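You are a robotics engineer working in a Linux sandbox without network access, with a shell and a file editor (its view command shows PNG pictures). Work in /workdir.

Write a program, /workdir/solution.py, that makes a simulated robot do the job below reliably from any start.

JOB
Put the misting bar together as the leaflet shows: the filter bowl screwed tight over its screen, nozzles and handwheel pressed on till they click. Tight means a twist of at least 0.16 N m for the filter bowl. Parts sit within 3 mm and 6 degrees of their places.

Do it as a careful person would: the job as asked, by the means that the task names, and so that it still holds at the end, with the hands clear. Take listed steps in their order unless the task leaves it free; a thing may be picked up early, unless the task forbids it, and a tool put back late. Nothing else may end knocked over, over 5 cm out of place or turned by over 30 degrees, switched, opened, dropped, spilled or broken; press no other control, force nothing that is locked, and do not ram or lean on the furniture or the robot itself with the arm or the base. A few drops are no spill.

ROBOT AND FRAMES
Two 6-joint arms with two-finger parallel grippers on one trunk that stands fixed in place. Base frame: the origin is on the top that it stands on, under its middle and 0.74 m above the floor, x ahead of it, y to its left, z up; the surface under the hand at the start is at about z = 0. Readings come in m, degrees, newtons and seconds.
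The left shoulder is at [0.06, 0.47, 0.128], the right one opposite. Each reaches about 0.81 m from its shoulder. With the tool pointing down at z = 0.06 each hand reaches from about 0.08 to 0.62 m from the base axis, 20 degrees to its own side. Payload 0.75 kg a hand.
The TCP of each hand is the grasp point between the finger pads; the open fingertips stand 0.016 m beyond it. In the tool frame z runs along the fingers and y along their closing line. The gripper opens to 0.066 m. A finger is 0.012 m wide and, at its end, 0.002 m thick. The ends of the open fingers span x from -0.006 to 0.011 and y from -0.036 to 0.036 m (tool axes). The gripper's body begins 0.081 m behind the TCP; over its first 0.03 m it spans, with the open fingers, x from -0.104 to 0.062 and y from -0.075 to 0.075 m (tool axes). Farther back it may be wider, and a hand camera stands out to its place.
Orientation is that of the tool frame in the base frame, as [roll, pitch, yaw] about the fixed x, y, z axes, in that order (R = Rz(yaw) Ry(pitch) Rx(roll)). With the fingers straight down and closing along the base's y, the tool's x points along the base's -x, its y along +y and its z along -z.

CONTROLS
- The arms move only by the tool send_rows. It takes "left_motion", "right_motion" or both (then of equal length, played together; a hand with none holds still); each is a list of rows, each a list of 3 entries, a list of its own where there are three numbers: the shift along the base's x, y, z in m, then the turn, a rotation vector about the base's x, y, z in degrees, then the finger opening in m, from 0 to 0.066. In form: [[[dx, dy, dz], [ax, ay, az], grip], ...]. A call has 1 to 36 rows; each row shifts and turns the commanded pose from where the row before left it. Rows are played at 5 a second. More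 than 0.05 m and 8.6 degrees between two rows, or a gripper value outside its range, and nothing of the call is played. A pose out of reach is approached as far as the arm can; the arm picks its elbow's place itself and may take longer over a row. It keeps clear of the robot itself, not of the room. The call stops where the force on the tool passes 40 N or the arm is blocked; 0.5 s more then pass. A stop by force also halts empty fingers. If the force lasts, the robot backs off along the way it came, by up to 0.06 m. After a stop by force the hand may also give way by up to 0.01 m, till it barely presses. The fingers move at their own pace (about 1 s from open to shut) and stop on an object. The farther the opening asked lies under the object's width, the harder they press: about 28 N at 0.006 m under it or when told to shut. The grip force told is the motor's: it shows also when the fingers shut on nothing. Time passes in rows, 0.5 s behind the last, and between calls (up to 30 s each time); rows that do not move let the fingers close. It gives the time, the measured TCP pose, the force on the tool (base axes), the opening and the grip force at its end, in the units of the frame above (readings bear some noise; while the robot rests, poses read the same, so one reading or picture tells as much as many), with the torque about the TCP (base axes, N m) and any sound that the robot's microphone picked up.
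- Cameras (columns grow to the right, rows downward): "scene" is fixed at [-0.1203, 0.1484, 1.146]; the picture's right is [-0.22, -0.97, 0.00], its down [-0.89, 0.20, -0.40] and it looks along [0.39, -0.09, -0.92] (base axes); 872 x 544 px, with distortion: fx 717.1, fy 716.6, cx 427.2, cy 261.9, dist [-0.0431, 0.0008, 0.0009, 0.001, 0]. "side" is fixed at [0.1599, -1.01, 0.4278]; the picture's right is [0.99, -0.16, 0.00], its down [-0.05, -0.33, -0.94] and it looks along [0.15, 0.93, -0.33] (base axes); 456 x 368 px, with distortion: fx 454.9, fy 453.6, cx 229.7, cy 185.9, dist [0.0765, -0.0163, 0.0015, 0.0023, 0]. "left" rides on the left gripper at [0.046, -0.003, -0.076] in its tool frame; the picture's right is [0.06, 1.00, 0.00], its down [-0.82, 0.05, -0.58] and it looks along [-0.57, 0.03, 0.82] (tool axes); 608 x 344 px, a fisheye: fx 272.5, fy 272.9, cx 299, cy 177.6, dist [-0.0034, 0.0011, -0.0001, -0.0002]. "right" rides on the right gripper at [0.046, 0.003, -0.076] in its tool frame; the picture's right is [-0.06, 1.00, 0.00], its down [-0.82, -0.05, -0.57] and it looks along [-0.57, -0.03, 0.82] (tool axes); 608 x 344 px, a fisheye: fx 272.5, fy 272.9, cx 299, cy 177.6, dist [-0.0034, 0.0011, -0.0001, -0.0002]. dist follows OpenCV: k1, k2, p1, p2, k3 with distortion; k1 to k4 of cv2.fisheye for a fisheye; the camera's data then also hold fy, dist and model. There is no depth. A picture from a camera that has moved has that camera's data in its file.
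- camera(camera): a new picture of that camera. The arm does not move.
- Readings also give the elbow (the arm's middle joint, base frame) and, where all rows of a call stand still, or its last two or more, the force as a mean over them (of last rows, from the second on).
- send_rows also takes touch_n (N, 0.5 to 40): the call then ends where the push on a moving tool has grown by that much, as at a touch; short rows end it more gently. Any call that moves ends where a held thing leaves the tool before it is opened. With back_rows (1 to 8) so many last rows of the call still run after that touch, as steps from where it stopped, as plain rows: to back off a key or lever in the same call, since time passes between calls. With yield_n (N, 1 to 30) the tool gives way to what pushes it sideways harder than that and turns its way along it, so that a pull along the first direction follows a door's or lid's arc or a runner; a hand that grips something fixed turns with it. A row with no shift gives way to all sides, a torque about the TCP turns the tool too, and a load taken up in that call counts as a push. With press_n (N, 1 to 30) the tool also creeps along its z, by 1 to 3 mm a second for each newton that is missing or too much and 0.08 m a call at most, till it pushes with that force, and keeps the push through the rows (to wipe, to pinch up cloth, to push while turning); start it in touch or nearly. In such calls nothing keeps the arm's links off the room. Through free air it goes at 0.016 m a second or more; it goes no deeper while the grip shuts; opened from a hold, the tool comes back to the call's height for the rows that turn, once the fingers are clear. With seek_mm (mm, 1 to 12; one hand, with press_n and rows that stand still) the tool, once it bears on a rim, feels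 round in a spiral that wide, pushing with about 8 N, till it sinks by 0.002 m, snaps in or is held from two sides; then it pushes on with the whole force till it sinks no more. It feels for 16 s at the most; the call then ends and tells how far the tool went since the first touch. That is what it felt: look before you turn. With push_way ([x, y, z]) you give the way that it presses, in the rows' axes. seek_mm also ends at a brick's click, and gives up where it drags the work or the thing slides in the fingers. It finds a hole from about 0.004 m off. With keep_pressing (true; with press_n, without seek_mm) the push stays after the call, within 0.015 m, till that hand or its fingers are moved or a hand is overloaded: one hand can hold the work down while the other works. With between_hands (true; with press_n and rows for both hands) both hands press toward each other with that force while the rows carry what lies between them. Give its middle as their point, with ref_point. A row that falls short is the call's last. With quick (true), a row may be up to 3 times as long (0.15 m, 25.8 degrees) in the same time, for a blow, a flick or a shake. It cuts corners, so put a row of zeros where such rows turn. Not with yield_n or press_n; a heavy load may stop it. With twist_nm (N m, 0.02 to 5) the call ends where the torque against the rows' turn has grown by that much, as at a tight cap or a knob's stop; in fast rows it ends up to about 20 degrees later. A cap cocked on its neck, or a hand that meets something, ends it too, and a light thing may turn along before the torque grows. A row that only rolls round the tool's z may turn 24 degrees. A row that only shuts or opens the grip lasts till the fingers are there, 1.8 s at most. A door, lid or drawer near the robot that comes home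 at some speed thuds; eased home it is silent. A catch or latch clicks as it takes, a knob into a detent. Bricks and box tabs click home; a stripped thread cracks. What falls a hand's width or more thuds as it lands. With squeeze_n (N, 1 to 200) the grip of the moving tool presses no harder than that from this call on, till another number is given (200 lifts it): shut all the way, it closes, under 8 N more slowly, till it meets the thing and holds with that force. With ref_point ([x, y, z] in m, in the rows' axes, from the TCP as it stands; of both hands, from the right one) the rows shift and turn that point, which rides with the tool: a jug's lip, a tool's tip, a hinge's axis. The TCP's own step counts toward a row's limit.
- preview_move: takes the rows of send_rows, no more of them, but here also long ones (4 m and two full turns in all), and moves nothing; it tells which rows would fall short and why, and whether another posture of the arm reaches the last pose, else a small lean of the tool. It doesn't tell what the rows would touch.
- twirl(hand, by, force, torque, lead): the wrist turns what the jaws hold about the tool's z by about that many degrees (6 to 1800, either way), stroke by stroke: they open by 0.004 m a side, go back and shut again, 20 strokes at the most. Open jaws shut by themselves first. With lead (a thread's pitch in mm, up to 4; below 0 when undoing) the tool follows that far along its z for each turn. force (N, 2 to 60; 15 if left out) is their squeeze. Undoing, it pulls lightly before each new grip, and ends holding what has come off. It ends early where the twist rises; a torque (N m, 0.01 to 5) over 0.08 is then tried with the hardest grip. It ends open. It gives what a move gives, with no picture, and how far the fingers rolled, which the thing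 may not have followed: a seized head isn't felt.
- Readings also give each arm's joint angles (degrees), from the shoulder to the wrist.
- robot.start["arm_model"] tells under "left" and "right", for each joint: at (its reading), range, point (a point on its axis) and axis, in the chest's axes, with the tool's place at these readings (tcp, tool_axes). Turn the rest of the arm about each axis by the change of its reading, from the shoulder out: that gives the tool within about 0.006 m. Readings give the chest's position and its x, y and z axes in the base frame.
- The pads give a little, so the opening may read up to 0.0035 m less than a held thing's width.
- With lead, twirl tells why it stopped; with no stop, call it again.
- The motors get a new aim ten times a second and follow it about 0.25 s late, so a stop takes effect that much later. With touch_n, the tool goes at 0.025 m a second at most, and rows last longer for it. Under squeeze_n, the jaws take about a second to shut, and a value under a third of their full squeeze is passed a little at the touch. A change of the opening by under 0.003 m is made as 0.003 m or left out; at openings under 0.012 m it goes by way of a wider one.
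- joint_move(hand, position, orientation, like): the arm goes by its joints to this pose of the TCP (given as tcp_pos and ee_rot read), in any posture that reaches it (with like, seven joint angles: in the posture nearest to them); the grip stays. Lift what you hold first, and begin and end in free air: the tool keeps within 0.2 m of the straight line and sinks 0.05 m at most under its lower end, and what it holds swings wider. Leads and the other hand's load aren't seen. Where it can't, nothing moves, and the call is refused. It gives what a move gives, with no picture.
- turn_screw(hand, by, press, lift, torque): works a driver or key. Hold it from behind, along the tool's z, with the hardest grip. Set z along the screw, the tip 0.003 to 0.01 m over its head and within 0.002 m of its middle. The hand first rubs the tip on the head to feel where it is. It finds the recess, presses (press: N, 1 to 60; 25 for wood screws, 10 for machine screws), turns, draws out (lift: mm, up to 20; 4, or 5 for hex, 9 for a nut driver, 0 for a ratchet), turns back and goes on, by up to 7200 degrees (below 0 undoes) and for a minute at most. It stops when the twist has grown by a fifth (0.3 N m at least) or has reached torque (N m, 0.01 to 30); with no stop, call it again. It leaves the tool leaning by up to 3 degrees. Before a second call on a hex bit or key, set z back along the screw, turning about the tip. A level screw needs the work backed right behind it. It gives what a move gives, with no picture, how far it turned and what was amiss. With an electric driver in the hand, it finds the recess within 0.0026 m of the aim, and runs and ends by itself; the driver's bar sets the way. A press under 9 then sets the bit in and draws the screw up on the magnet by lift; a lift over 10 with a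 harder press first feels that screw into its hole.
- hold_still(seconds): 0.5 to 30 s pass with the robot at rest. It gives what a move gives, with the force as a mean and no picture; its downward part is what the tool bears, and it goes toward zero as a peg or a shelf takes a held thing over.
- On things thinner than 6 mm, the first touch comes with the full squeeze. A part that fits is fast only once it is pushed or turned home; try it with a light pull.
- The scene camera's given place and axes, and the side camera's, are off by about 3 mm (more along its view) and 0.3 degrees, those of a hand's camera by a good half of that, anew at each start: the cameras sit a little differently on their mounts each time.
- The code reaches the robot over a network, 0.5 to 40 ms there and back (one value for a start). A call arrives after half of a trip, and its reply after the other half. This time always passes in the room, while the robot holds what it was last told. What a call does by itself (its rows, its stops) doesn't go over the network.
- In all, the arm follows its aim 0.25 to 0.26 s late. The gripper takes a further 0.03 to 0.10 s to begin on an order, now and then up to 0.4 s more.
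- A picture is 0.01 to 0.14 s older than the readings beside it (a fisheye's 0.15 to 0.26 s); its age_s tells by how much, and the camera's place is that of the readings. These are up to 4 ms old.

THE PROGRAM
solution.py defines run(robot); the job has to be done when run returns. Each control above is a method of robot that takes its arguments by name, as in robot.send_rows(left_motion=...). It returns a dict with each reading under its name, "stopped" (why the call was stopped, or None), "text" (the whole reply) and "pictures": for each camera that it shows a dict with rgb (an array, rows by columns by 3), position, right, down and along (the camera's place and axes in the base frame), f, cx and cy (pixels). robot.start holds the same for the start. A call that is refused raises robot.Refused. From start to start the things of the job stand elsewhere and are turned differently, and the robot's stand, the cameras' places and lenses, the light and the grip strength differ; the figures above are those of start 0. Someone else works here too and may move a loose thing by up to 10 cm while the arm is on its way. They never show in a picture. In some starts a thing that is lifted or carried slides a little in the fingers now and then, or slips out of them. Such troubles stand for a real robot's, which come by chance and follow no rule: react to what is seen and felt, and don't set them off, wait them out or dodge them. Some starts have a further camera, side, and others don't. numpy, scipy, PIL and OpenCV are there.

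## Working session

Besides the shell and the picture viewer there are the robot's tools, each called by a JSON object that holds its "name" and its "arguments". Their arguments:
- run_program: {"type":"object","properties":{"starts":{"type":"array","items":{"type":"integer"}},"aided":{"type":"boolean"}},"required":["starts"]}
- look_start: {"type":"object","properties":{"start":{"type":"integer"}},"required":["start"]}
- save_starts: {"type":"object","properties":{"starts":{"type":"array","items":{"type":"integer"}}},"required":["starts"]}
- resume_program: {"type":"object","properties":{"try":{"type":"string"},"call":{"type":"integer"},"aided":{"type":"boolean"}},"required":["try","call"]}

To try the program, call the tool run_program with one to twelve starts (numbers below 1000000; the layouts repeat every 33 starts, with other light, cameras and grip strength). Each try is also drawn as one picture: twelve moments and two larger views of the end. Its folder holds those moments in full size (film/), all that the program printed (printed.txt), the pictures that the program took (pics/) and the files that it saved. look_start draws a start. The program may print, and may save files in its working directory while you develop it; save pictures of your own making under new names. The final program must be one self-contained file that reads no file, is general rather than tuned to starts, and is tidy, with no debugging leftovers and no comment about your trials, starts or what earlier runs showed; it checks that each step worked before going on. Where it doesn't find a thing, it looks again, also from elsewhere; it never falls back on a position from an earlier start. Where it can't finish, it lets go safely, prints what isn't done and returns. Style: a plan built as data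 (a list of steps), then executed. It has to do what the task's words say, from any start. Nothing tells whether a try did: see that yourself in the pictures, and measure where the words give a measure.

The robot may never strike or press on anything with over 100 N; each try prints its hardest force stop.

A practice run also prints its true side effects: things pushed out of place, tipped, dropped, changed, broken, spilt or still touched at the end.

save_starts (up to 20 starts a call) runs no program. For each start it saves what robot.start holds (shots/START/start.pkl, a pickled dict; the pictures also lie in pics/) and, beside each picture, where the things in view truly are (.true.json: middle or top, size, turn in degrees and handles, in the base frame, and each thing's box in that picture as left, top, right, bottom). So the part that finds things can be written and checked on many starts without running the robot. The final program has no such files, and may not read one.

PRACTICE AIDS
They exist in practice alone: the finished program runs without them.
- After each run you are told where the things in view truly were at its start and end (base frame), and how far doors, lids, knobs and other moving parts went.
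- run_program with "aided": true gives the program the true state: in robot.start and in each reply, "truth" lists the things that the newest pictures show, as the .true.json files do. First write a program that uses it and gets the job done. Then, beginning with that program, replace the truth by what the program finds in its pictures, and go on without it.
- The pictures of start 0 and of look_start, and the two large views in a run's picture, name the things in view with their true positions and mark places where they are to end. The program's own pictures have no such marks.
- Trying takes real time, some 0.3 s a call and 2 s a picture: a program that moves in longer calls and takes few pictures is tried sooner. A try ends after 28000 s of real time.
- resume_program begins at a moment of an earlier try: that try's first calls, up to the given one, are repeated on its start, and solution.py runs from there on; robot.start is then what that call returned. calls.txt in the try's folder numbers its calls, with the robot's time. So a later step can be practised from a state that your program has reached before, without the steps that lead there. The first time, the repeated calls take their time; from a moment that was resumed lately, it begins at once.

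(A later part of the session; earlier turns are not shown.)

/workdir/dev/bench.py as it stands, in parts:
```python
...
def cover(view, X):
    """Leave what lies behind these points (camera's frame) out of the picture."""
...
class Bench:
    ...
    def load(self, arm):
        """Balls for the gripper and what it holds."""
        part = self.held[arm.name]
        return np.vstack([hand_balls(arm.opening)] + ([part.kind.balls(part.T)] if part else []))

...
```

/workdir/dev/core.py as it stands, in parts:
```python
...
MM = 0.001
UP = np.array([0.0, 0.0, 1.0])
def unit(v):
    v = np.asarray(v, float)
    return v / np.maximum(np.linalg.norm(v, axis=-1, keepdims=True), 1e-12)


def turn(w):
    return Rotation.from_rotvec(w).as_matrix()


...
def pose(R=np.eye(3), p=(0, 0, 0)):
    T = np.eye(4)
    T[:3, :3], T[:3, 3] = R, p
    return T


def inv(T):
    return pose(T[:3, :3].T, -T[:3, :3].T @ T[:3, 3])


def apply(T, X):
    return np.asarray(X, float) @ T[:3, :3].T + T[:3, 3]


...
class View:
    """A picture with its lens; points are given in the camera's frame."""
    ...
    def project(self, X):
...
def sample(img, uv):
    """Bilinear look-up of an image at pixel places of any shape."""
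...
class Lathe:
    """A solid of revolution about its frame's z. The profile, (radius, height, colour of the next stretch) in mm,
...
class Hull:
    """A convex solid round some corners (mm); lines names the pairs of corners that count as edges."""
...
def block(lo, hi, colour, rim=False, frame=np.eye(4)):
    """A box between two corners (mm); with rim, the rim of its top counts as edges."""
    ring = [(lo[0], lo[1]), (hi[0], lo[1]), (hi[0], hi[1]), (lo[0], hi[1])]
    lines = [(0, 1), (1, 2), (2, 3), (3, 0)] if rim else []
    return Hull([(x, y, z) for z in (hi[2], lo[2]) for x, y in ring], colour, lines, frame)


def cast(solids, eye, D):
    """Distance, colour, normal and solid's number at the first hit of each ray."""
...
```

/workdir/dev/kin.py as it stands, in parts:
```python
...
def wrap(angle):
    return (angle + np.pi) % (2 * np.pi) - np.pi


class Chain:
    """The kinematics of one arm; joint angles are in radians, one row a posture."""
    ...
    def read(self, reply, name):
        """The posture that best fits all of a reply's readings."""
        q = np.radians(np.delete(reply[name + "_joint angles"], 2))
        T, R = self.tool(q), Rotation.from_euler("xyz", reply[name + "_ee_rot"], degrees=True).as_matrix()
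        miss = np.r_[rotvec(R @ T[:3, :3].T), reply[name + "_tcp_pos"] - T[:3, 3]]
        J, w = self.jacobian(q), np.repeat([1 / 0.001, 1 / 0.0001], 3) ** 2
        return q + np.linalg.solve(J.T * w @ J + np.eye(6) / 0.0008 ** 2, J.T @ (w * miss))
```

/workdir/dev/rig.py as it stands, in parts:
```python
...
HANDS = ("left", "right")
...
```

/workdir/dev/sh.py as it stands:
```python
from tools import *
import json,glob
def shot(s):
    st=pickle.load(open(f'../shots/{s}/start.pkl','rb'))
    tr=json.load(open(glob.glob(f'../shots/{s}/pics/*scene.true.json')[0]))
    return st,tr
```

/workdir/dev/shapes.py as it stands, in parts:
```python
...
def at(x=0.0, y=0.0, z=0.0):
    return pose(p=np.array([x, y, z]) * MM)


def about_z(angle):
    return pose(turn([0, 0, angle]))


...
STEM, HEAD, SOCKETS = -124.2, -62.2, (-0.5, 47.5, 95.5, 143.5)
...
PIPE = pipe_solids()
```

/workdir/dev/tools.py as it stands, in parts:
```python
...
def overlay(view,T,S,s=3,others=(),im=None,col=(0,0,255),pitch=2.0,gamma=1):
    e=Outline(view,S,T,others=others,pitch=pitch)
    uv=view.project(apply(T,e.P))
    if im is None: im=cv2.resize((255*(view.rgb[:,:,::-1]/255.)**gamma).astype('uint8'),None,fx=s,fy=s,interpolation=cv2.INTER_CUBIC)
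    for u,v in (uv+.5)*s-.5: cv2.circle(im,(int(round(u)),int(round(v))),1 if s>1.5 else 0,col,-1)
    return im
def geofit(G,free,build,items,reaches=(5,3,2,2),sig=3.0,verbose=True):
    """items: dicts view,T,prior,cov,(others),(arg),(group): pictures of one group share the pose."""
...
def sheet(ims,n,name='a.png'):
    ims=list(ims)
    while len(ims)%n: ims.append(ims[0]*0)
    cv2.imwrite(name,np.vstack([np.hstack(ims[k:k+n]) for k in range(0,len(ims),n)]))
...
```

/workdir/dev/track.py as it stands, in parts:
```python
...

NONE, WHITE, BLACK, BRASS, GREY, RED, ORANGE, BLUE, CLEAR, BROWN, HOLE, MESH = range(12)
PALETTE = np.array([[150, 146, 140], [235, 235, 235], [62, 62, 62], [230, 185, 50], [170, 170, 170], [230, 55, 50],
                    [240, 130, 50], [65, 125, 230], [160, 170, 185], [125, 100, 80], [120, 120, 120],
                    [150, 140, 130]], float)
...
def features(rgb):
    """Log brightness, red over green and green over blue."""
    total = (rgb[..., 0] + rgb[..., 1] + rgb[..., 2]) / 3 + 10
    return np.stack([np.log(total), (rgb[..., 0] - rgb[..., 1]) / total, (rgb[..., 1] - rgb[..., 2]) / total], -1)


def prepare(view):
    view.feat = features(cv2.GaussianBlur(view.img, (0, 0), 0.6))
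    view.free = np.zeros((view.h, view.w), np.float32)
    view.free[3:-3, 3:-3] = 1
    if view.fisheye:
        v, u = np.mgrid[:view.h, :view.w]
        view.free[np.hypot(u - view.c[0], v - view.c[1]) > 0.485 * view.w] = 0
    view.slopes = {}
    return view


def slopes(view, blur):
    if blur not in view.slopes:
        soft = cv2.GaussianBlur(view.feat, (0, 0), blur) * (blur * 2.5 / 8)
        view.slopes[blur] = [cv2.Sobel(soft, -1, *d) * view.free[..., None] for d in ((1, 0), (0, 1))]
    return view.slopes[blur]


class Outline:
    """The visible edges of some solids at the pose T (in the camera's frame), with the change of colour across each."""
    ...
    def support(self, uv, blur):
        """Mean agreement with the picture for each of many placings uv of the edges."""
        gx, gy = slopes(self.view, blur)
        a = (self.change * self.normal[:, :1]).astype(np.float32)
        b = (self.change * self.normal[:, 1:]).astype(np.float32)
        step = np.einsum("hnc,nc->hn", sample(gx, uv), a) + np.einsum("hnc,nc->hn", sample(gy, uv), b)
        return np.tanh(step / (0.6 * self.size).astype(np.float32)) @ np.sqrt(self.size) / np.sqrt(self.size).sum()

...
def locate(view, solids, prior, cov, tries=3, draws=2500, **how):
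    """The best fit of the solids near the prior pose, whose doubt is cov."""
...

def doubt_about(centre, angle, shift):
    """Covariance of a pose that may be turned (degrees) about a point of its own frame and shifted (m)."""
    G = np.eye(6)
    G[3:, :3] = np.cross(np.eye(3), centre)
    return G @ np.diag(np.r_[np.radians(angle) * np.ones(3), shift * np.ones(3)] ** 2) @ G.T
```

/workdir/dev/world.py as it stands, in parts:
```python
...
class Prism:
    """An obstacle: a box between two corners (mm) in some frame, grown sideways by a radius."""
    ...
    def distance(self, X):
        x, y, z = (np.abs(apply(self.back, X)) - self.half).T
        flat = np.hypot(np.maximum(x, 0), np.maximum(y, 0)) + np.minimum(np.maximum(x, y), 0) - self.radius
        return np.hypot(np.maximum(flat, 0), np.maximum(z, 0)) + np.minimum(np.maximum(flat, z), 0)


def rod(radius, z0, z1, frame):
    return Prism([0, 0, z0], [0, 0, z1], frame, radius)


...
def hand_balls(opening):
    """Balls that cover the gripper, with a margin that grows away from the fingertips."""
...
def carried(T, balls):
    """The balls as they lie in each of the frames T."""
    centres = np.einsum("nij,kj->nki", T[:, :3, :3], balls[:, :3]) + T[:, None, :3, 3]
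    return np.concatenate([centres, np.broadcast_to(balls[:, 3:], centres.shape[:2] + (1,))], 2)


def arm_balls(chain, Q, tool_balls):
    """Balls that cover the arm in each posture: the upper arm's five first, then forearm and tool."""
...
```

View /workdir/dev/a.png

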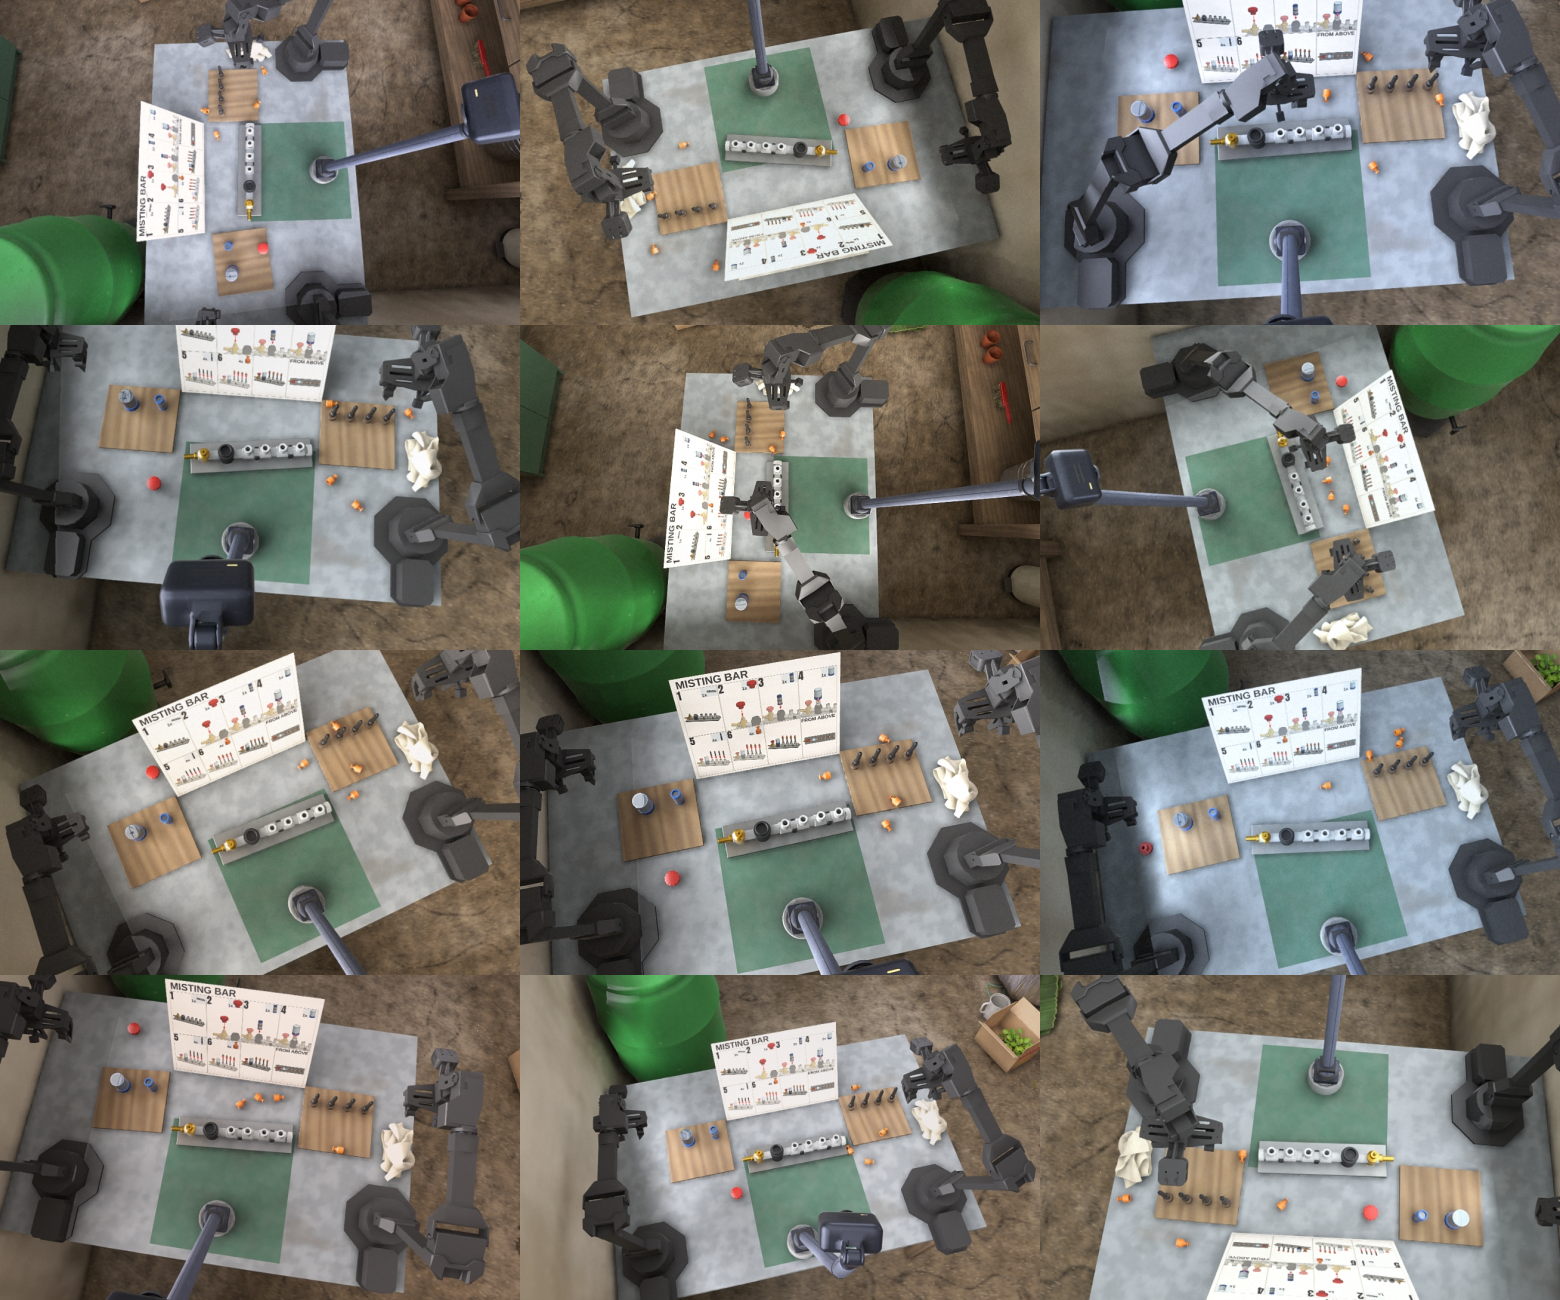

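```bash
cd /workdir/dev; sed -i "s/    return st,tr/    return st,(tr if isinstance(tr,list) else tr['things'])/" sh.py
python3 - <<'EOF'
from sh import *
crops=[]
for s in range(33):
    st,tr=shot(s)
    bs=[t for t in tr if t['name']=='parts board']
    if len(bs)!=2: print(s,[(t['centre'],t['size'],t['yaw']) for t in bs])
    if s in (1,3,5,6,8,12,15,19,27,31):
        rgb=st['pictures']['scene']['rgb']; row=[]
        for t in sorted(tr,key=lambda t:t['name']):
            if t['name'] in('parts board','leaflet','seed cloth','misting pipe'): continue
            b=t['box']; u,v=(b[0]+b[2])//2,(b[1]+b[3])//2
            p=np.pad(rgb,((300,300),(300,300),(0,0)))[v+300-22:v+300+22,u+300-22:u+300+22]
            row.append(cv2.resize(p[:,:,::-1],None,fx=3,fy=3,interpolation=cv2.INTER_CUBIC))
        crops+=row
sheet(crops,11,'b.png')
st,tr=shot(0); print([t for t in tr if 'cloth' in t['name']]); print(list(st.keys()))
EOF
```

```text
25 [([0.307, 0.332, 0.004], [0.22, 0.2, 0.008], -81.0), ([0.361, -0.323, 0.012], [0.22, 0.2, 0.024], -90.0), ([0.548, 0.385, -0.156], [0.22, 0.2, 0.048], -90.0)]
26 [([0.331, 0.335, 0.004], [0.22, 0.2, 0.008], -88.0), ([0.34, -0.315, 0.012], [0.22, 0.2, 0.024], -90.0), ([0.548, 0.385, -0.156], [0.22, 0.2, 0.048], -90.0)]
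[{'name': 'seed cloth', 'centre': [0.326, -0.501, 0.024], 'corners': [[0.276, -0.546, 0.008], [0.419, -0.518, 0.001], [0.378, -0.454, 0.013], [0.227, -0.481, 0.014]], 'top_z': 0.073, 'own_corners': [[0.227, -0.481, 0.014], [0.301, -0.509, 0.001], [0.419, -0.518, 0.001], [0.319, -0.46, 0.038]], 'lies_open': 0.14, 'box': [697, 175, 771, 269]}]
['stopped', 'text', 'time_s', 'left_tcp_pos', 'left_ee_rot', 'left_ft_force', 'left_ft_torque', 'left_opening', 'left_grasp_force', 'left_joint angles', 'left_elbow', 'right_tcp_pos', 'right_ee_rot', 'right_ft_force', 'right_ft_torque', 'right_opening', 'right_grasp_force', 'right_joint angles', 'right_elbow', 'chest position', 'chest axes', 'pictures', 'arm_model']
```

View /workdir/dev/b.png

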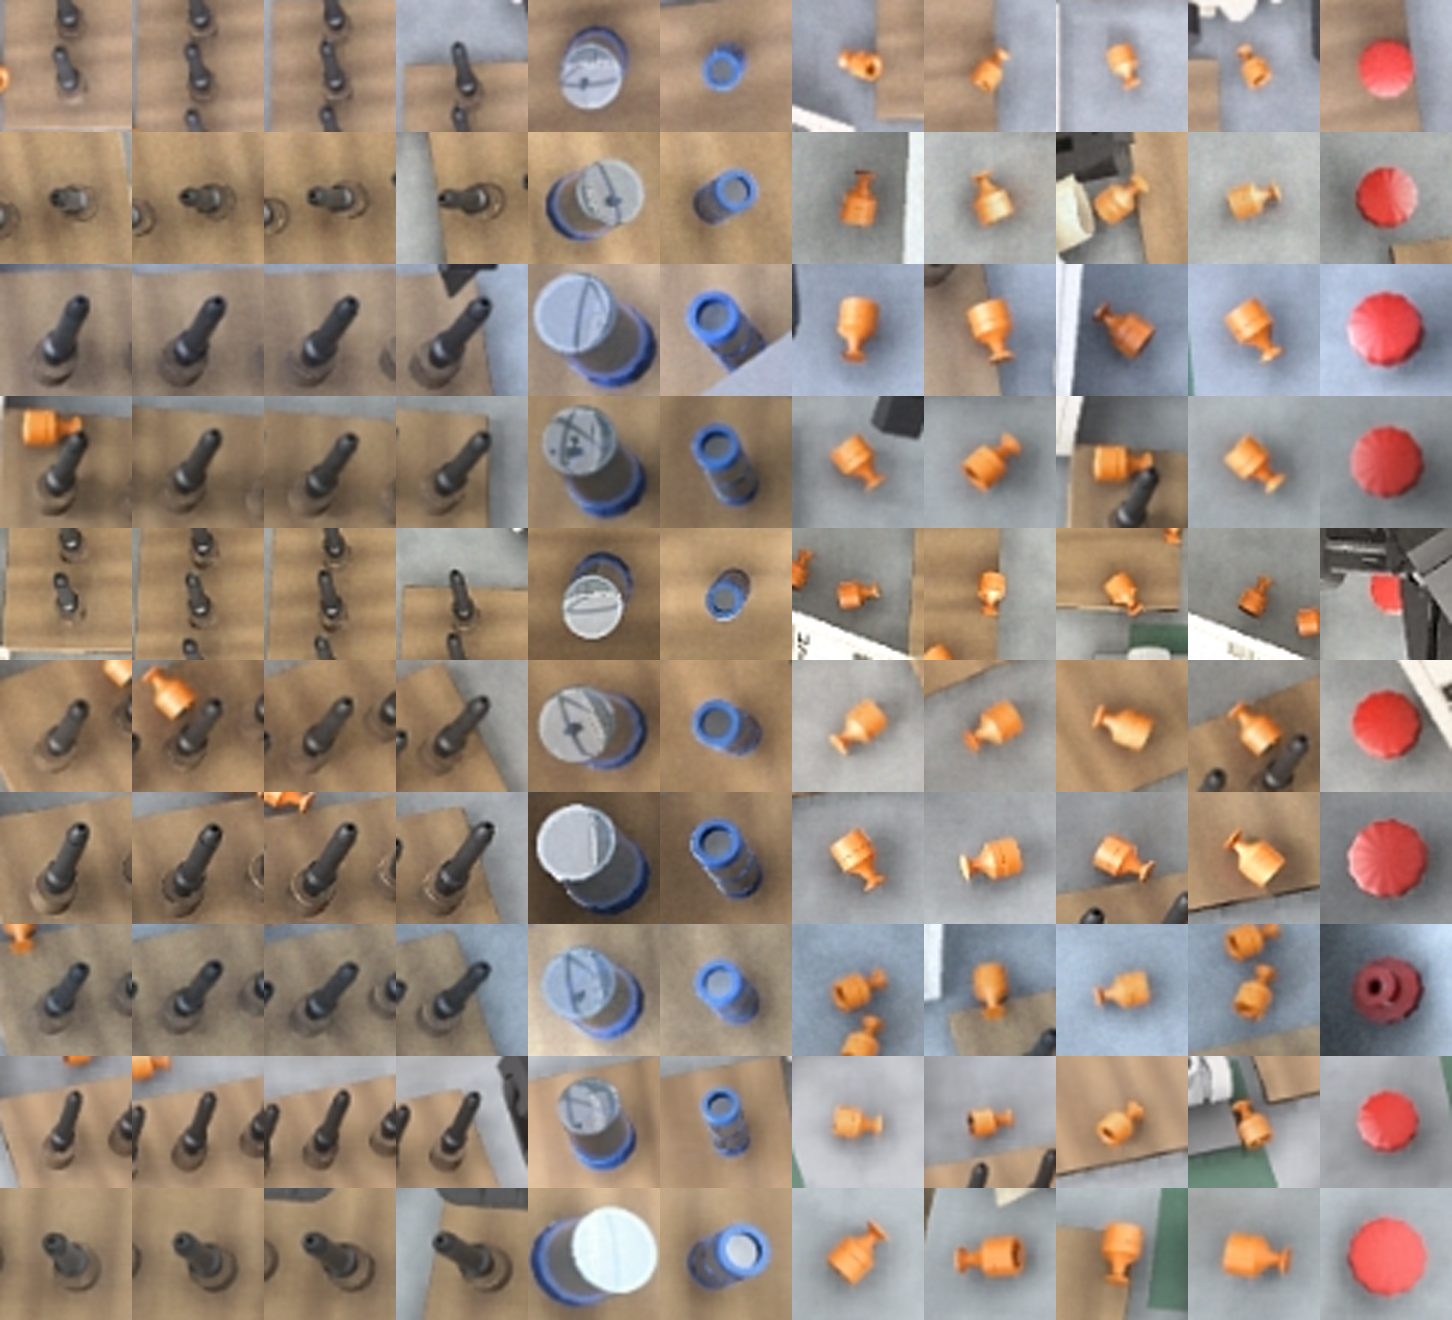

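```bash
cd /workdir/dev; python3 - <<'EOF'
from sh import *
W,H=520,520
im=np.full((H,W*2,3),255,'uint8'); stats={}
def px(f): return (np.clip((f[:,1]+.8)/2.6,0,.999)*W).astype(int),(np.clip((1.3-f[:,2])/2.6,0,.999)*H).astype(int)
cols={'orange mist nozzle':(0,140,255),'red handwheel':(0,0,255),'filter screen':(255,0,0),'filter bowl':(255,160,0),'black riser':(0,0,0),'parts board':(60,100,140),'table':(150,150,150),'brass':(0,220,220),'seed cloth':(200,0,200),'leaflet':(0,180,0)}
for s in range(33):
    st,tr=shot(s); v=View(st['pictures']['scene']); C=inv(v.given)
    X=np.stack(np.meshgrid(np.linspace(0,.65,40),np.linspace(-.52,.6,60),[0]),-1).reshape(-1,3); uv=v.project(apply(C,X)); ok=(uv>2).all(1)&(uv<[v.w-3,v.h-3]).all(1)
    t=sample(v.img,uv[ok]); grey=np.median(t/t.mean(1,keepdims=True),0); lev=np.median(t.mean(1))
    F=features(cv2.GaussianBlur(v.img/grey.astype('f'),(0,0),.6)); F[...,0]-=np.log(lev+10)
    if s%3==0: print(s,grey,lev)
    def add(name,P):
        uv=v.project(apply(C,P)); ok=(uv>2).all(1)&(uv<[v.w-3,v.h-3]).all(1); f=sample(F,uv[ok])
        if not len(f): return
        stats.setdefault(name,[]).append(np.median(f,0)); a,b=px(f)
        for x,y in zip(a,b): cv2.circle(im,(x,y),1,cols[name],-1)
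        for x,y in zip((np.clip((f[:,0]+2)/3,0,.999)*W).astype(int),(np.clip((1.8-f[:,1]-f[:,2])/3.2,0,.999)*H).astype(int)): cv2.circle(im,(W+x,y),1,cols[name],-1)
    rng=np.random.default_rng(s); R=lambda n:rng.uniform(-1,1,(n,3))
    for t in tr:
        c=np.array(t['centre']); n=t['name']
        if n=='orange mist nozzle': add(n,c+R(10)*.003)
        if n=='red handwheel': add(n,c+R(20)*.008)
        if n=='black riser': add(n,c+R(6)*[.002,.002,.02])
        if n=='filter screen': a=rng.uniform(0,7,20); add(n,c+np.c_[np.cos(a)*.0105,np.sin(a)*.0105,a*0+.029])
        if n=='parts board' and c[2]>0: add(n,c*[1,1,0]+[-.04,0,.008]+R(30)*[.04,.08,0])
        if n=='seed cloth': add(n,c+R(15)*[.03,.01,0])
        if n=='misting pipe':
            T=pose(Rotation.from_euler('z',t['yaw'],degrees=True).as_matrix(),c*[1,1,0]); add('brass',apply(T,[STEM*MM,0,.052]+R(20)*[.009,.009,0])); add('leaflet',[.52,0,.1]+R(20)*[0,.15,.03]); add('table',[.1,.25,0]+R(20)*[.03,.05,0])
for k,l in stats.items(): print(k,np.percentile(l,[5,50,95],axis=0).T.round(2).tolist())
for g in np.arange(-.5,1.6,.5):
    x,y=px(np.array([[0,g,g]])); cv2.line(im,(x[0],0),(x[0],H),(200,200,200)); cv2.line(im,(0,y[0]),(W,y[0]),(200,200,200))
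cv2.imwrite('a.png',im)
for run in('014_start0',):
    for d in pickle.load(open('../runs/%s/log.pkl'%run,'rb')):
        r=d['pic']['rgb'].astype('f'); print(d['name'],d['tag'],r[300:335,150:200].mean((0,1)),r[300:335,400:450].mean((0,1)),np.median(r.reshape(-1,3),0))
EOF
```

```text
0 [0.98 1.02 0.99] 147.06348
3 [1.   1.01 0.99] 153.06316
6 [0.97 1.01 1.01] 137.05208
9 [1.03 1.   0.96] 196.431
12 [1.02 1.01 0.97] 147.44156
15 [0.99 1.   1.  ] 134.73177
18 [0.98 1.01 1.  ] 165.4043
21 [0.97 1.   1.01] 175.27881
24 [0.95 1.01 1.03] 171.86589
27 [0.99 1.   1.  ] 160.47769
30 [1.   0.99 1.  ] 165.72299
brass [[-0.41, -0.15, 0.11], [0.14, 0.33, 0.37], [0.34, 0.63, 0.69]]
leaflet [[0.21, 0.38, 0.51], [-0.0, 0.03, 0.06], [-0.03, 0.02, 0.05]]
table [[0.04, 0.11, 0.25], [-0.01, -0.01, 0.0], [-0.03, -0.02, -0.01]]
black riser [[-0.92, -0.72, -0.27], [0.04, 0.1, 0.18], [0.0, 0.05, 0.16]]
filter screen [[-0.32, -0.09, 0.05], [-0.25, -0.12, 0.05], [-0.48, -0.25, -0.02]]
orange mist nozzle [[-0.26, 0.03, 0.27], [0.14, 0.45, 0.67], [0.12, 0.38, 0.49]]
red handwheel [[-0.47, -0.12, -0.0], [0.76, 1.04, 1.2], [0.02, 0.04, 0.06]]
seed cloth [[-0.57, 0.4, 0.58], [-0.01, 0.03, 0.07], [-0.02, 0.02, 0.09]]
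parts board [[-0.29, 0.0, 0.13], [0.08, 0.2, 0.21], [0.05, 0.19, 0.21]]
left pre [145.36 132.59 111.59] [92.39 89.03 83.97] [127. 134. 114.]
left held [140.07 135.22 129.  ] [150.24 145.35 138.75] [126. 126. 114.]
left hover [73.54 69.68 63.92] [42.08 39.25 34.75] [121. 144. 121.]
left done [73.87 70.24 64.84] [72.1  68.35 63.19] [130. 156. 129.]
left pre [133.25 137.28 122.57] [58.76 86.66 53.3 ] [122. 122. 109.]
left held [58.56 56.62 52.12] [63.34 60.42 55.96] [111. 110. 101.]
left hover [75.11 71.51 65.97] [74.93 71.08 65.85] [130. 156. 129.]
left done [125.57 117.5  105.48] [151.13 144.93 133.07] [140. 157. 130.]
right pre [82.61 74.58 66.85] [77.57 75.22 69.77] [125. 111.  96.]
right held [78.1  74.79 72.67] [84.82 81.23 78.71] [120. 111.  99.]
right hover [50.37 47.57 45.36] [25.84 24.37 21.73] [103. 116. 103.]
right done [117.16 112.98 111.66] [53.48 50.31 47.12] [116. 140. 120.]
```

View /workdir/dev/a.png

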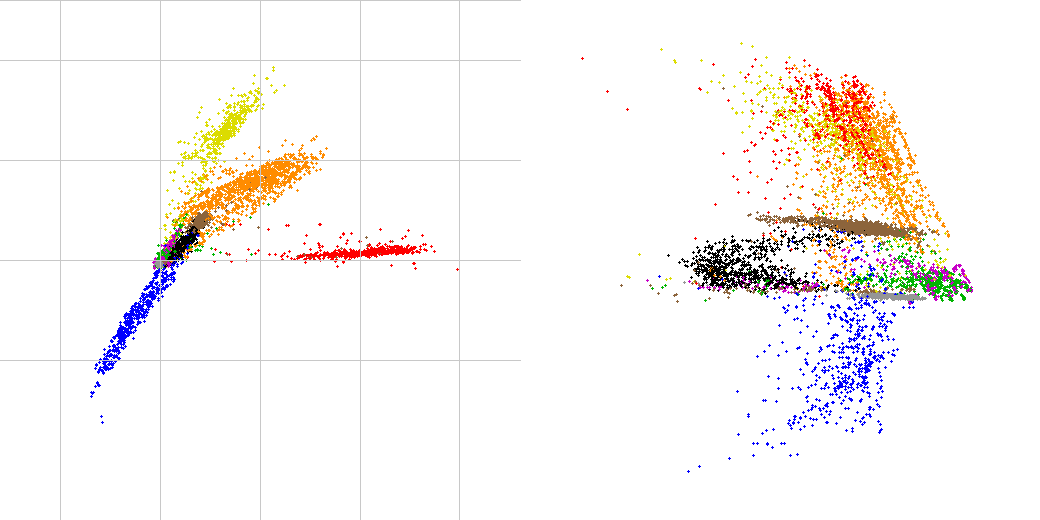

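```bash
cd /workdir/dev; python3 - <<'EOF'
from sh import *
def build(G,arg=None):
    w,x0,z0,x1,z1=[G[k] for k in ('w','x0','z0','x1','z1')]
    return [Hull([(x0,-w,z0),(x0,w,z0),(x1,w,z1),(x1,-w,z1),(96,w-40,0),(96,40-w,0)],WHITE,[(0,1),(1,2),(2,3),(3,0)])]
G=dict(w=210,x0=-96,z0=2,x1=60,z1=263); items=[]
for s in range(33):
    st,tr=shot(s); t=[t for t in tr if t['name']=='leaflet']
    if not t: continue
    t=t[0]; v=prepare(View(st['pictures']['scene'])); T=inv(v.given)@pose(Rotation.from_euler('z',t['yaw']+90,degrees=True).as_matrix(),[*t['centre'][:2],0])
    items.append(dict(view=v,T=T,prior=T,cov=doubt_about([0,0,0],.4,.003)))
best=max((sum(Outline(it['view'],build({**G,'x1':x}),it['T']).support(it['view'].project(apply(it['T'],Outline(it['view'],build({**G,'x1':x}),it['T']).P))[None],3)[0] for it in items),x) for x in range(0,100,6)); print(best); G['x1']=best[1]
G=geofit(G,list(G),build,items,reaches=(8,6,4,3,2),sig=8)
sheet([cv2.resize(overlay(it['view'],it['T'],build(G),s=1),(520,325)) for it in items[:6]],3)
EOF
```

```text
(np.float64(7.093869550020785), 54)
reach 8 rms 0.43 inl 0.50
reach 6 rms 0.30 inl 0.51
reach 4 rms 0.20 inl 0.50
reach 3 rms 0.16 inl 0.49
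reach 2 rms 0.14 inl 0.47
w=210.56(?0.6), x0=-97.62(?1.2), z0=5.77(?3.2), x1=54.25(?1.8), z1=267.57(?2.9)
```

View /workdir/dev/a.png

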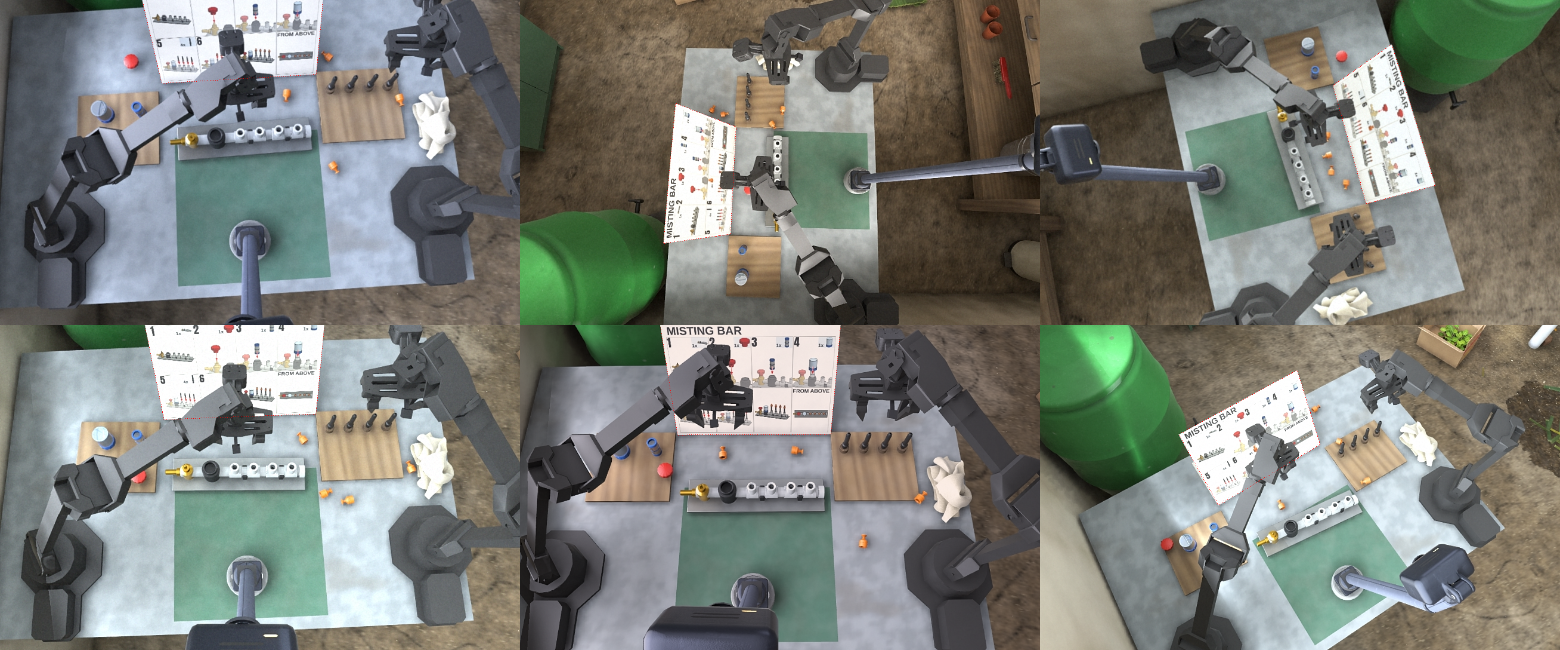

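```bash
cd /workdir/dev; python3 - <<'EOF'
s=open('track.py').read()
s=s.replace("NONE, WHITE, BLACK, BRASS, GREY, RED, ORANGE, BLUE, CLEAR, BROWN, HOLE, MESH = range(12)","NONE, WHITE, BLACK, BRASS, GREY, RED, ORANGE, BLUE, CLEAR, WOOD, HOLE, MESH = range(12)")
s=s.replace("[160, 170, 185], [125, 100, 80]","[160, 170, 185], [175, 143, 112]")
s=s.replace('''def prepare(view):
''','''def prepare(view, grey=(1, 1, 1)):
    view.img = view.img / np.float32(grey)
''')
s=s.replace('''def doubt_about(centre, angle, shift):
    """Covariance of a pose that may be turned (degrees) about a point of its own frame and shifted (m)."""
    G = np.eye(6)
    G[3:, :3] = np.cross(np.eye(3), centre)
''','''def doubt_about(centre, angle, shift, axes=np.eye(3)):
    """Covariance of a pose that may be turned (degrees) about a point and shifted (m), along some axes; the point and
    the axes are given in its own frame."""
    G = block_diag(axes, axes)
    G[3:, :3] = np.cross(np.eye(3), centre) @ axes
''')
open('track.py','w').write(s)
EOF
cat > kinds.py <<'EOF'
from world import *


class Sort:
    """A sort of thing that can be looked for: its solids, the colours that tell it, the point that the first of them
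    centres on, how far it reaches from there, and the poses that it may rest in with that point over the origin."""

    def __init__(self, name, solids, colours, middle, reach, rests):
        self.name, self.solids, self.colours = name, solids, colours
        self.middle, self.reach, self.rests = np.array(middle) * MM, reach * MM, rests


def headings(middle, count, span=2 * np.pi):
    return [about_z(span * k / count) @ at(-middle[0], -middle[1]) for k in range(count)]


BOARD = Sort("parts board", [block([-110, -100, 0], [110, 100, 8], WOOD, rim=True)], [WOOD], [0, 0, 8], 150,
             headings([0, 0], 24, np.pi))
LEAFLET = Sort("leaflet", [Hull([(-99, -211, 3), (-99, 211, 3), (54, 211, 268), (54, -211, 268), (96, 170, 0),
                                 (96, -170, 0)], WHITE, [(0, 1), (1, 2), (2, 3), (3, 0)])], [WHITE], [-22, 0, 135], 270,
               headings([-22, 0], 45))


class Kind(Sort):
    """A sort of part, turned about its z. In mm from its foot: the profile and its creases, rods (radius, from, to)
    that cover it, grips (height, width, depth of the pads' middle in the tool's z). It may rest at the given tilts."""

    def __init__(self, name, colour, profile, creases, bulk, grips, tilts):
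        self.profile, self.creases, self.bulk, self.grips = profile, creases, bulk, grips
        body, = solids = self.solids_at(np.eye(4))
        self.length, self.radius = body.z.max(), body.r.max()
        super().__init__(name, solids, [colour], UP * self.length / 2 / MM, np.hypot(self.length / 2, self.radius) / MM, [])
        for tilt in tilts:
            R = turn([0, np.radians(tilt), 0])
            rest = pose(R, [-R[0] @ self.middle, 0, self.drop(R)])
            self.rests += [T @ rest for T in headings([0, 0], 18 if tilt % 180 else 1)]

    def drop(self, R):
        """How far the lowest point lies under the foot's middle when the part is turned by R."""
        body = self.solids[0]
        return (body.r * np.hypot(R[2, 0], R[2, 1]) - body.z * R[2, 2]).max()

    def solids_at(self, T):
        return [Lathe(self.profile, T, self.creases)]

    def rods(self, T):
        return [rod(radius, z0, z1, T) for radius, z0, z1 in self.bulk]

    def balls(self, T):
        balls = [(0, 0, z, radius) for radius, z0, z1 in self.bulk
                 for z in np.linspace(z0 + radius / 2, z1 - radius / 2, 1 + int((z1 - z0) / radius))]
        return carried(T[None], np.array(balls) * MM)[0]


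def plain(colour, *points):
    return [(r, z, colour) for r, z in points]


WHEEL = Kind("handwheel", RED,
             plain(RED, (0, 12), (4.5, 12), (4.5, 0), (10.6, 0), (10.6, 15.3), (19.3, 15.3), (19.3, 24.7), (0, 27)),
             [2, 3, 5, 6], [(11, 0, 16), (20, 15, 27)], [(20.5, 39, 11)], (0, 180, 60, 90))
SCREEN = Kind("filter screen", BLUE,
              [(8.6, 9, BLUE), (8.6, 0, BLUE), (12.5, 0, BLUE), (12.5, 9, BLUE), (12, 9, MESH), (12, 27.7, BLUE),
               (12.5, 27.7, BLUE), (12.5, 30.7, BLUE), (12, 30.7, MESH), (12, 49.4, BLUE), (12.5, 49.4, BLUE),
               (12.5, 58, BLUE), (8.6, 58, BLUE), (8.6, 49.4, MESH), (8.6, 9, NONE)],
              [1, 2, 3, 6, 7, 10, 11, 12, 13], [(13, 0, 58)], [(53, 25, 13)], (0, 90))
BOWL = Kind("filter bowl", BLUE,
            [(0, 14, CLEAR), (18, 14, BLUE), (18, 0, BLUE), (21.7, 0, BLUE), (21.7, 13.4, BLUE), (20.4, 13.4, CLEAR),
             (20.4, 60.5, CLEAR), (18, 63, CLEAR), (0, 63, NONE)],
            [2, 3, 4, 6], [(22, 0, 63)], [(36, 41, 11)], (0, 180, 91))
RISER = Kind("riser", BLACK,
             plain(BLACK, (0, 0), (3.5, 0), (5.7, 5), (5.7, 26), (8.3, 26), (8.3, 33), (5.8, 33), (5.8, 78), (4.9, 78),
                   (4.9, 86), (2.8, 90), (0, 90)),
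             [1, 2, 4, 5, 7, 10], [(6, 0, 90), (8.5, 26, 33)], [(42, 12, 11)], (0, 93))
NOZZLE = Kind("nozzle", ORANGE,
              plain(ORANGE, (0, 12), (5, 12), (5, 2), (6.4, 0), (9.9, 0), (9.9, 15.1), (2.7, 21.3), (2.7, 26),
                    (6.9, 29.5), (6.9, 30), (0, 30)),
              [3, 4, 5, 9], [(10, 0, 17), (7, 17, 30)], [(8.5, 20, 11)], (0, 180, 90))
KINDS = (WHEEL, SCREEN, BOWL, RISER, NOZZLE)
CUP = [Lathe(plain(WOOD, (11, 0), (11, 16), (6.5, 16), (6.5, 0)), creases=[])]


class Part:
    """A part and its pose: in the base frame while loose, in the tool's while held, in the pipe's once fitted."""

    def __init__(self, kind, T):
        self.kind, self.T = kind, T

    @property
    def middle(self):
        return apply(self.T, self.kind.middle)

    @property
    def upright(self):
        return self.T[2, 2] > 0.9
EOF
cat > see.py <<'EOF'
from kinds import *

TOP = np.array([[-0.125, -0.55], [0.67, 0.65]])
HUES = {RED: (2, 16, 0.42, 9), ORANGE: (37, 17, 0.39, 9), BRASS: (67, 14, 0.4, 9), BLUE: (-118, 28, 0.17, 9),
        WOOD: (44, 24, 0.16, 0.39)}


def on_table(X):
    return ((X[..., :2] > TOP[0]) & (X[..., :2] < TOP[1])).all(-1)


def ramp(x, width):
    return np.clip(0.5 + x / width, 0, 1)


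def grow(mask, cells):
    return cv2.dilate(mask.astype(np.uint8), cv2.getStructuringElement(cv2.MORPH_ELLIPSE, (2 * cells + 1,) * 2)) > 0


class Chart:
    """A picture, taken from the pose C, laid flat on the table between two corners."""

    def __init__(self, view, C, lo, hi, cell):
        x, y = (np.arange(a, b, cell) for a, b in zip(lo, hi))
        self.X = np.stack(np.meshgrid(x, y, [0.008], indexing="ij"), -1)[:, :, 0]
        self.eye, self.cell, self.maps = C[:3, 3], cell, {}
        self.uv = view.project(apply(inv(C), self.X))
        self.feat, self.known = sample(view.feat, self.uv), sample(view.free, self.uv) > 0.9
        self.level = view.level

    def likeness(self, colour):
        """How much each cell looks like a colour, from 0 to 1."""
        if colour not in self.maps:
            light, a, b = np.moveaxis(self.feat, 2, 0)
            strength = np.hypot(a, b)
            if colour == BLACK:
                around = cv2.morphologyEx(light * self.known, cv2.MORPH_CLOSE, np.ones((23, 23), np.uint8))
                like = ramp(around - light - 0.38, 0.3) * ramp(0.27 - strength, 0.1)
            elif colour == WHITE:
                like = ramp(light - self.level - 0.2, 0.12) * ramp(0.2 - strength, 0.1)
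            else:
                hue, spread, least, most = HUES[colour]
                off = np.abs(wrap(np.arctan2(b, a) - np.radians(hue)))
                like = ramp(spread - np.degrees(off), 10) * ramp(np.minimum(strength - least, most - strength), 0.1)
            self.maps[colour] = np.float32(like * self.known * (on_table(self.X) | (colour == WHITE)))
        return self.maps[colour]

    def paint(self, solids, T, cells):
        """The colours that solids at the pose T would give to these cells."""
        X = self.X[cells]
        D = unit(X.reshape(-1, 3) - self.eye) @ T[:3, :3]
        return cast(solids, apply(inv(T), self.eye), D)[1].reshape(X.shape[:-1])

    def match(self, sort, solids, T, slack):
        """Slide a thing across the chart by up to so many cells: how well its colours then agree, and its pose."""
        painted = self.paint(solids, T, np.s_[slack:-slack, slack:-slack])
        total = np.zeros((2 * slack + 1,) * 2)
        for colour in sort.colours:
            inside = painted == colour
            rim = grow(inside, 3) & ~inside & ~np.isin(painted, (CLEAR, MESH))
            if rim.any():
                stencil = np.float32(inside / inside.sum() - rim / rim.sum())
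                total += cv2.matchTemplate(self.likeness(colour), stencil, cv2.TM_CCORR) / len(sort.colours)
        step = (np.array(np.unravel_index(total.argmax(), total.shape)) - slack) * self.cell
        nearer = 1 - apply(T, sort.middle)[2] / self.eye[2]
        return total.max(), pose(p=np.r_[step * nearer, 0]) @ T


class Finder:
    """Looks for things in a picture taken from the pose C; floor gives the height of what they rest on."""

    def __init__(self, view, C, floor=lambda X: np.zeros(len(X))):
        self.view, self.C, self.eye, self.floor = view, C, C[:3, 3], floor

    def find(self, sorts, most, least=0.3, near=None):
        """Up to so many things of these sorts, which share their first colour, as (score, sort, pose), best first."""
        cell = max(1.5 * MM, min(sort.reach for sort in sorts) / 50)
        lo, hi = TOP + [[0], [0.3 * (sorts[0] is LEAFLET)]] if near is None else (near[:2] - 0.15, near[:2] + 0.15)
        chart = Chart(self.view, self.C, lo, hi, cell)
        like, found = chart.likeness(sorts[0].colours[0]), []
        width = 0.06 if sorts[0] in (LEAFLET, BOARD) else 0.005
        for _ in range(2 * most + 2):
            density = cv2.GaussianBlur(like, (0, 0), width / cell)
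            peak = np.unravel_index(density.argmax(), like.shape)
            if density[peak] < 0.15:
                break
            seed = chart.X[peak]
            score, sort, T = self.examine(sorts, seed, cell)
            like = like * (np.linalg.norm(chart.X - seed, axis=2) > 2.5 * width)
            if score > least:
                like = like * ~grow(chart.paint(sort.solids, T, np.s_[:]) != NONE, 3)
                found.append((score, sort, T))
        found.sort(key=lambda f: -f[0])
        middles = [apply(T, sort.middle) for _, sort, T in found]
        return [f for i, f in enumerate(found)
                if all(np.linalg.norm(middles[i] - other) > 0.012 for other in middles[:i])][:most]

    def settled(self, sort, T):
        """The pose moved along the line of sight till the thing rests on the floor."""
        if not isinstance(sort, Kind):
            return T
        middle = apply(T, sort.middle)
        floor = 0.008 if sort is RISER and T[2, 2] > 0.9 else self.floor(middle[None])[0]
        sight = middle - self.eye
        return pose(p=sight / sight[2] * (floor + sort.drop(T[:3, :3]) - T[2, 3])) @ T

    def doubt(self, sort, T, shift=0.003, swing=8.0):
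        """The covariance of a resting thing's pose: wide where the floor under it is uneven."""
        if not isinstance(sort, Kind):
            return doubt_about(sort.middle, [0.01, 0.01, swing / 2], [2 * shift, 2 * shift, 1e-5])
        ring = np.array([about_z(a)[:3, 0] for a in range(7)]) * (sort.reach + 0.004) + apply(T, sort.middle)
        uneven, lying = np.ptp(self.floor(ring)) > 0.002, abs(T[2, 2]) < 0.9
        tilt, rise = (9, 0.004) if uneven and sort is not RISER or uneven and lying else (0.5 + 2 * lying, 0.0007)
        return doubt_about(sort.middle, [tilt, tilt, swing if lying else 0.01], [shift, shift, rise], T[:3, :3].T)

    def follow(self, sort, T, cov, **how):
        """Fit a thing's edges near a pose: the score and the pose."""
        cup = CUP if sort is RISER and T[2, 2] > 0.9 else ()
        fit = locate(self.view, sort.solids, inv(self.C) @ T, cov, up=T[2, :3], others=cup, **how)
        return fit.score, self.C @ fit.T

    def examine(self, sorts, seed, cell):
        """The sort and pose that best explain the colour round a point of the table."""
        sight, trials = (seed - self.eye) / (seed - self.eye)[2], []
        for sort in sorts:
            top = min(max(apply(T, sort.middle)[2] for T in sort.rests) + sort.reach, 0.7 * self.eye[2])
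            stretch = np.linalg.norm(sight) / (1 - 0.7 * top / self.eye[2])
            slack = int(min(sort.reach * stretch * 0.9, 0.07) / cell)
            half = min(sort.reach * stretch, 100 * cell) + (slack + 3) * cell
            chart = Chart(self.view, self.C, seed[:2] - half, seed[:2] + half, cell)

            def match(T):
                cup = CUP if sort is RISER and T[2, 2] > 0.9 else []
                return chart.match(sort, sort.solids + cup, self.settled(sort, T), slack)

            height = [apply(T, sort.middle)[2] for T in sort.rests]
            rough = [match(pose(p=(seed + sight * (h - seed[2])) * [1, 1, 0]) @ T) for T, h in zip(sort.rests, height)]
            trials += [(sort, *match(T)) for _, T in sorted(rough, key=lambda r: -r[0])[:4]]
        trials.sort(key=lambda t: -t[1])
        results = []
        for sort, colour_score, T in trials[:4]:
            if colour_score >= trials[0][1] - 0.15:
                T = self.settled(sort, T)
                edge_score, T = self.follow(sort, T, self.doubt(sort, T), tries=1, draws=400)
                results.append(((colour_score + edge_score) / 2, sort, T))
                self.log.append((sort.name, colour_score, edge_score))
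        return max(results, key=lambda r: r[0])
Finder.log=[]
EOF
cat > t_see.py <<'EOF'
from sh import *
from see import *
import sys,time
PIPES=Sort('misting pipe',PIPE,[BRASS,BLACK],[STEM,0,40],300,headings([STEM,0],45))
def cover_balls(view,C,balls):
    X=apply(inv(C),balls[:,:3])
    for x,r in zip(X,balls[:,3]):
        if x[2]>r: cv2.circle(view.free,tuple(int(c) for c in np.clip(view.project(x),-3000,3000)),int(r*view.f[0]/np.linalg.norm(x)+1),0,-1)
def load(s):
    st,tr=shot(s); v=View(st['pictures']['scene']); C=v.given
    X=np.stack(np.meshgrid(np.linspace(0,.65,40),np.linspace(-.52,.6,60),[0]),-1).reshape(-1,3); uv=v.project(apply(inv(C),X)); ok=(uv>2).all(1)&(uv<[v.w-3,v.h-3]).all(1)
    t=sample(v.img,uv[ok]); prepare(v,np.median(t/t.mean(1,keepdims=True),0)); v.level=np.log(np.median(t.mean(1))+10)
    for h in HANDS:
        ch=Chain(st,h); cover_balls(v,C,arm_balls(ch,ch.read(st,h),hand_balls(.066))[0])
    return v,C,tr
ims=[]
for s in map(int,sys.argv[1].split(',')) if sys.argv[1]!='all' else range(33):
    v,C,tr=load(s); t0=time.time(); F=Finder(v,C); out=[]; ts=[]
    def T_(): ts.append(time.time()-t0-sum(ts))
    lf=F.find([LEAFLET],1); T_()
    for _,_,T in lf: cover(v,apply(inv(C)@T,LEAFLET.solids[0].corners))
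    pp=F.find([PIPES],1); T_(); bs=F.find([BOARD],2); T_()
    for _,_,T in pp: cover(v,apply(inv(C)@T,block([-182,-24,9],[180,24,70],0).corners))
    fl=[Prism([-110,-100,-99],[110,100,99],T) for _,_,T in bs]
    F.floor=lambda X:np.max([np.zeros(len(X))]+[(p.distance(X)<0)*.008 for p in fl],0); v.slopes.clear()
    out=lf+pp+bs
    for sorts,n in (([WHEEL],1),([SCREEN,BOWL],2),([RISER],4),([NOZZLE],4)): out+=F.find(sorts,n); T_()
    txt=[]
    for sc,k,T in out:
        m=apply(T,k.middle) if isinstance(k,Kind) else T[:3,3]; c=[t for t in tr if k.name in t['name']]
        if not c: txt.append('%s %.2f'%(k.name[-4:],sc)); continue
        t=min(c,key=lambda t:np.linalg.norm(m[:2]-t['centre'][:2])); e=np.linalg.norm(m[:2]-t['centre'][:2])*1000
        tilt=np.degrees(np.arccos(np.clip(T[2,2],-1,1)))-t['tilt']
        if isinstance(k,Kind): yaw=np.degrees(wrap(np.arctan2(T[1,2],T[0,2])-np.radians(t['yaw']))) if 30<t['tilt']<150 else 0
        else: yaw=np.degrees(wrap(np.arctan2(T[1,0],T[0,0])-np.radians(t['yaw']+90*(k is LEAFLET)))); yaw=(yaw+90)%180-90 if k is BOARD else yaw
        txt.append('%s %.2f'%(k.name[-4:],sc)+(' E%d'%e if e>13 else '')+(' T%d'%tilt if abs(tilt)>8 else '')+(' Y%d'%yaw if abs(yaw)>3 and not isinstance(k,Kind) or abs(yaw)>10 else ''))
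    print(s,len(out),'|'.join(txt),np.round(ts,1) if len(sys.argv)>2 else '',flush=True)
    im=None
    for sc,k,T in out: im=overlay(prepare(View(shot(s)[0]['pictures']['scene'])),inv(C)@T,k.solids,s=1.8,im=im,col=(0,255,0))
    ims.append(im)
sheet(ims[:2],1)
EOF
python3 t_see.py 0,3 t
```

```text
0 14 flet 0.67|pipe 0.78|oard 0.90|oard 0.87|heel 0.77|bowl 0.79|reen 0.75|iser 0.88|iser 0.88|iser 0.87|iser 0.86|zzle 0.82|zzle 0.81|zzle 0.80 [1.9 1.4 0.6 0.2 1.3 2.  0.4]
3 15 flet 0.89|pipe 0.73|oard 0.91|oard 0.85|heel 0.81|reen 0.71|bowl 0.61 E72 T90|iser 0.73|iser 0.63|iser 0.52 E467|iser 0.49 E881 T96|zzle 0.81 T-89 Y-142|zzle 0.57 T89 Y90|zzle 0.51 T-70 Y-162|zzle 0.39 Y149 [1.5 1.4 0.4 0.2 1.3 1.8 0.8]
```

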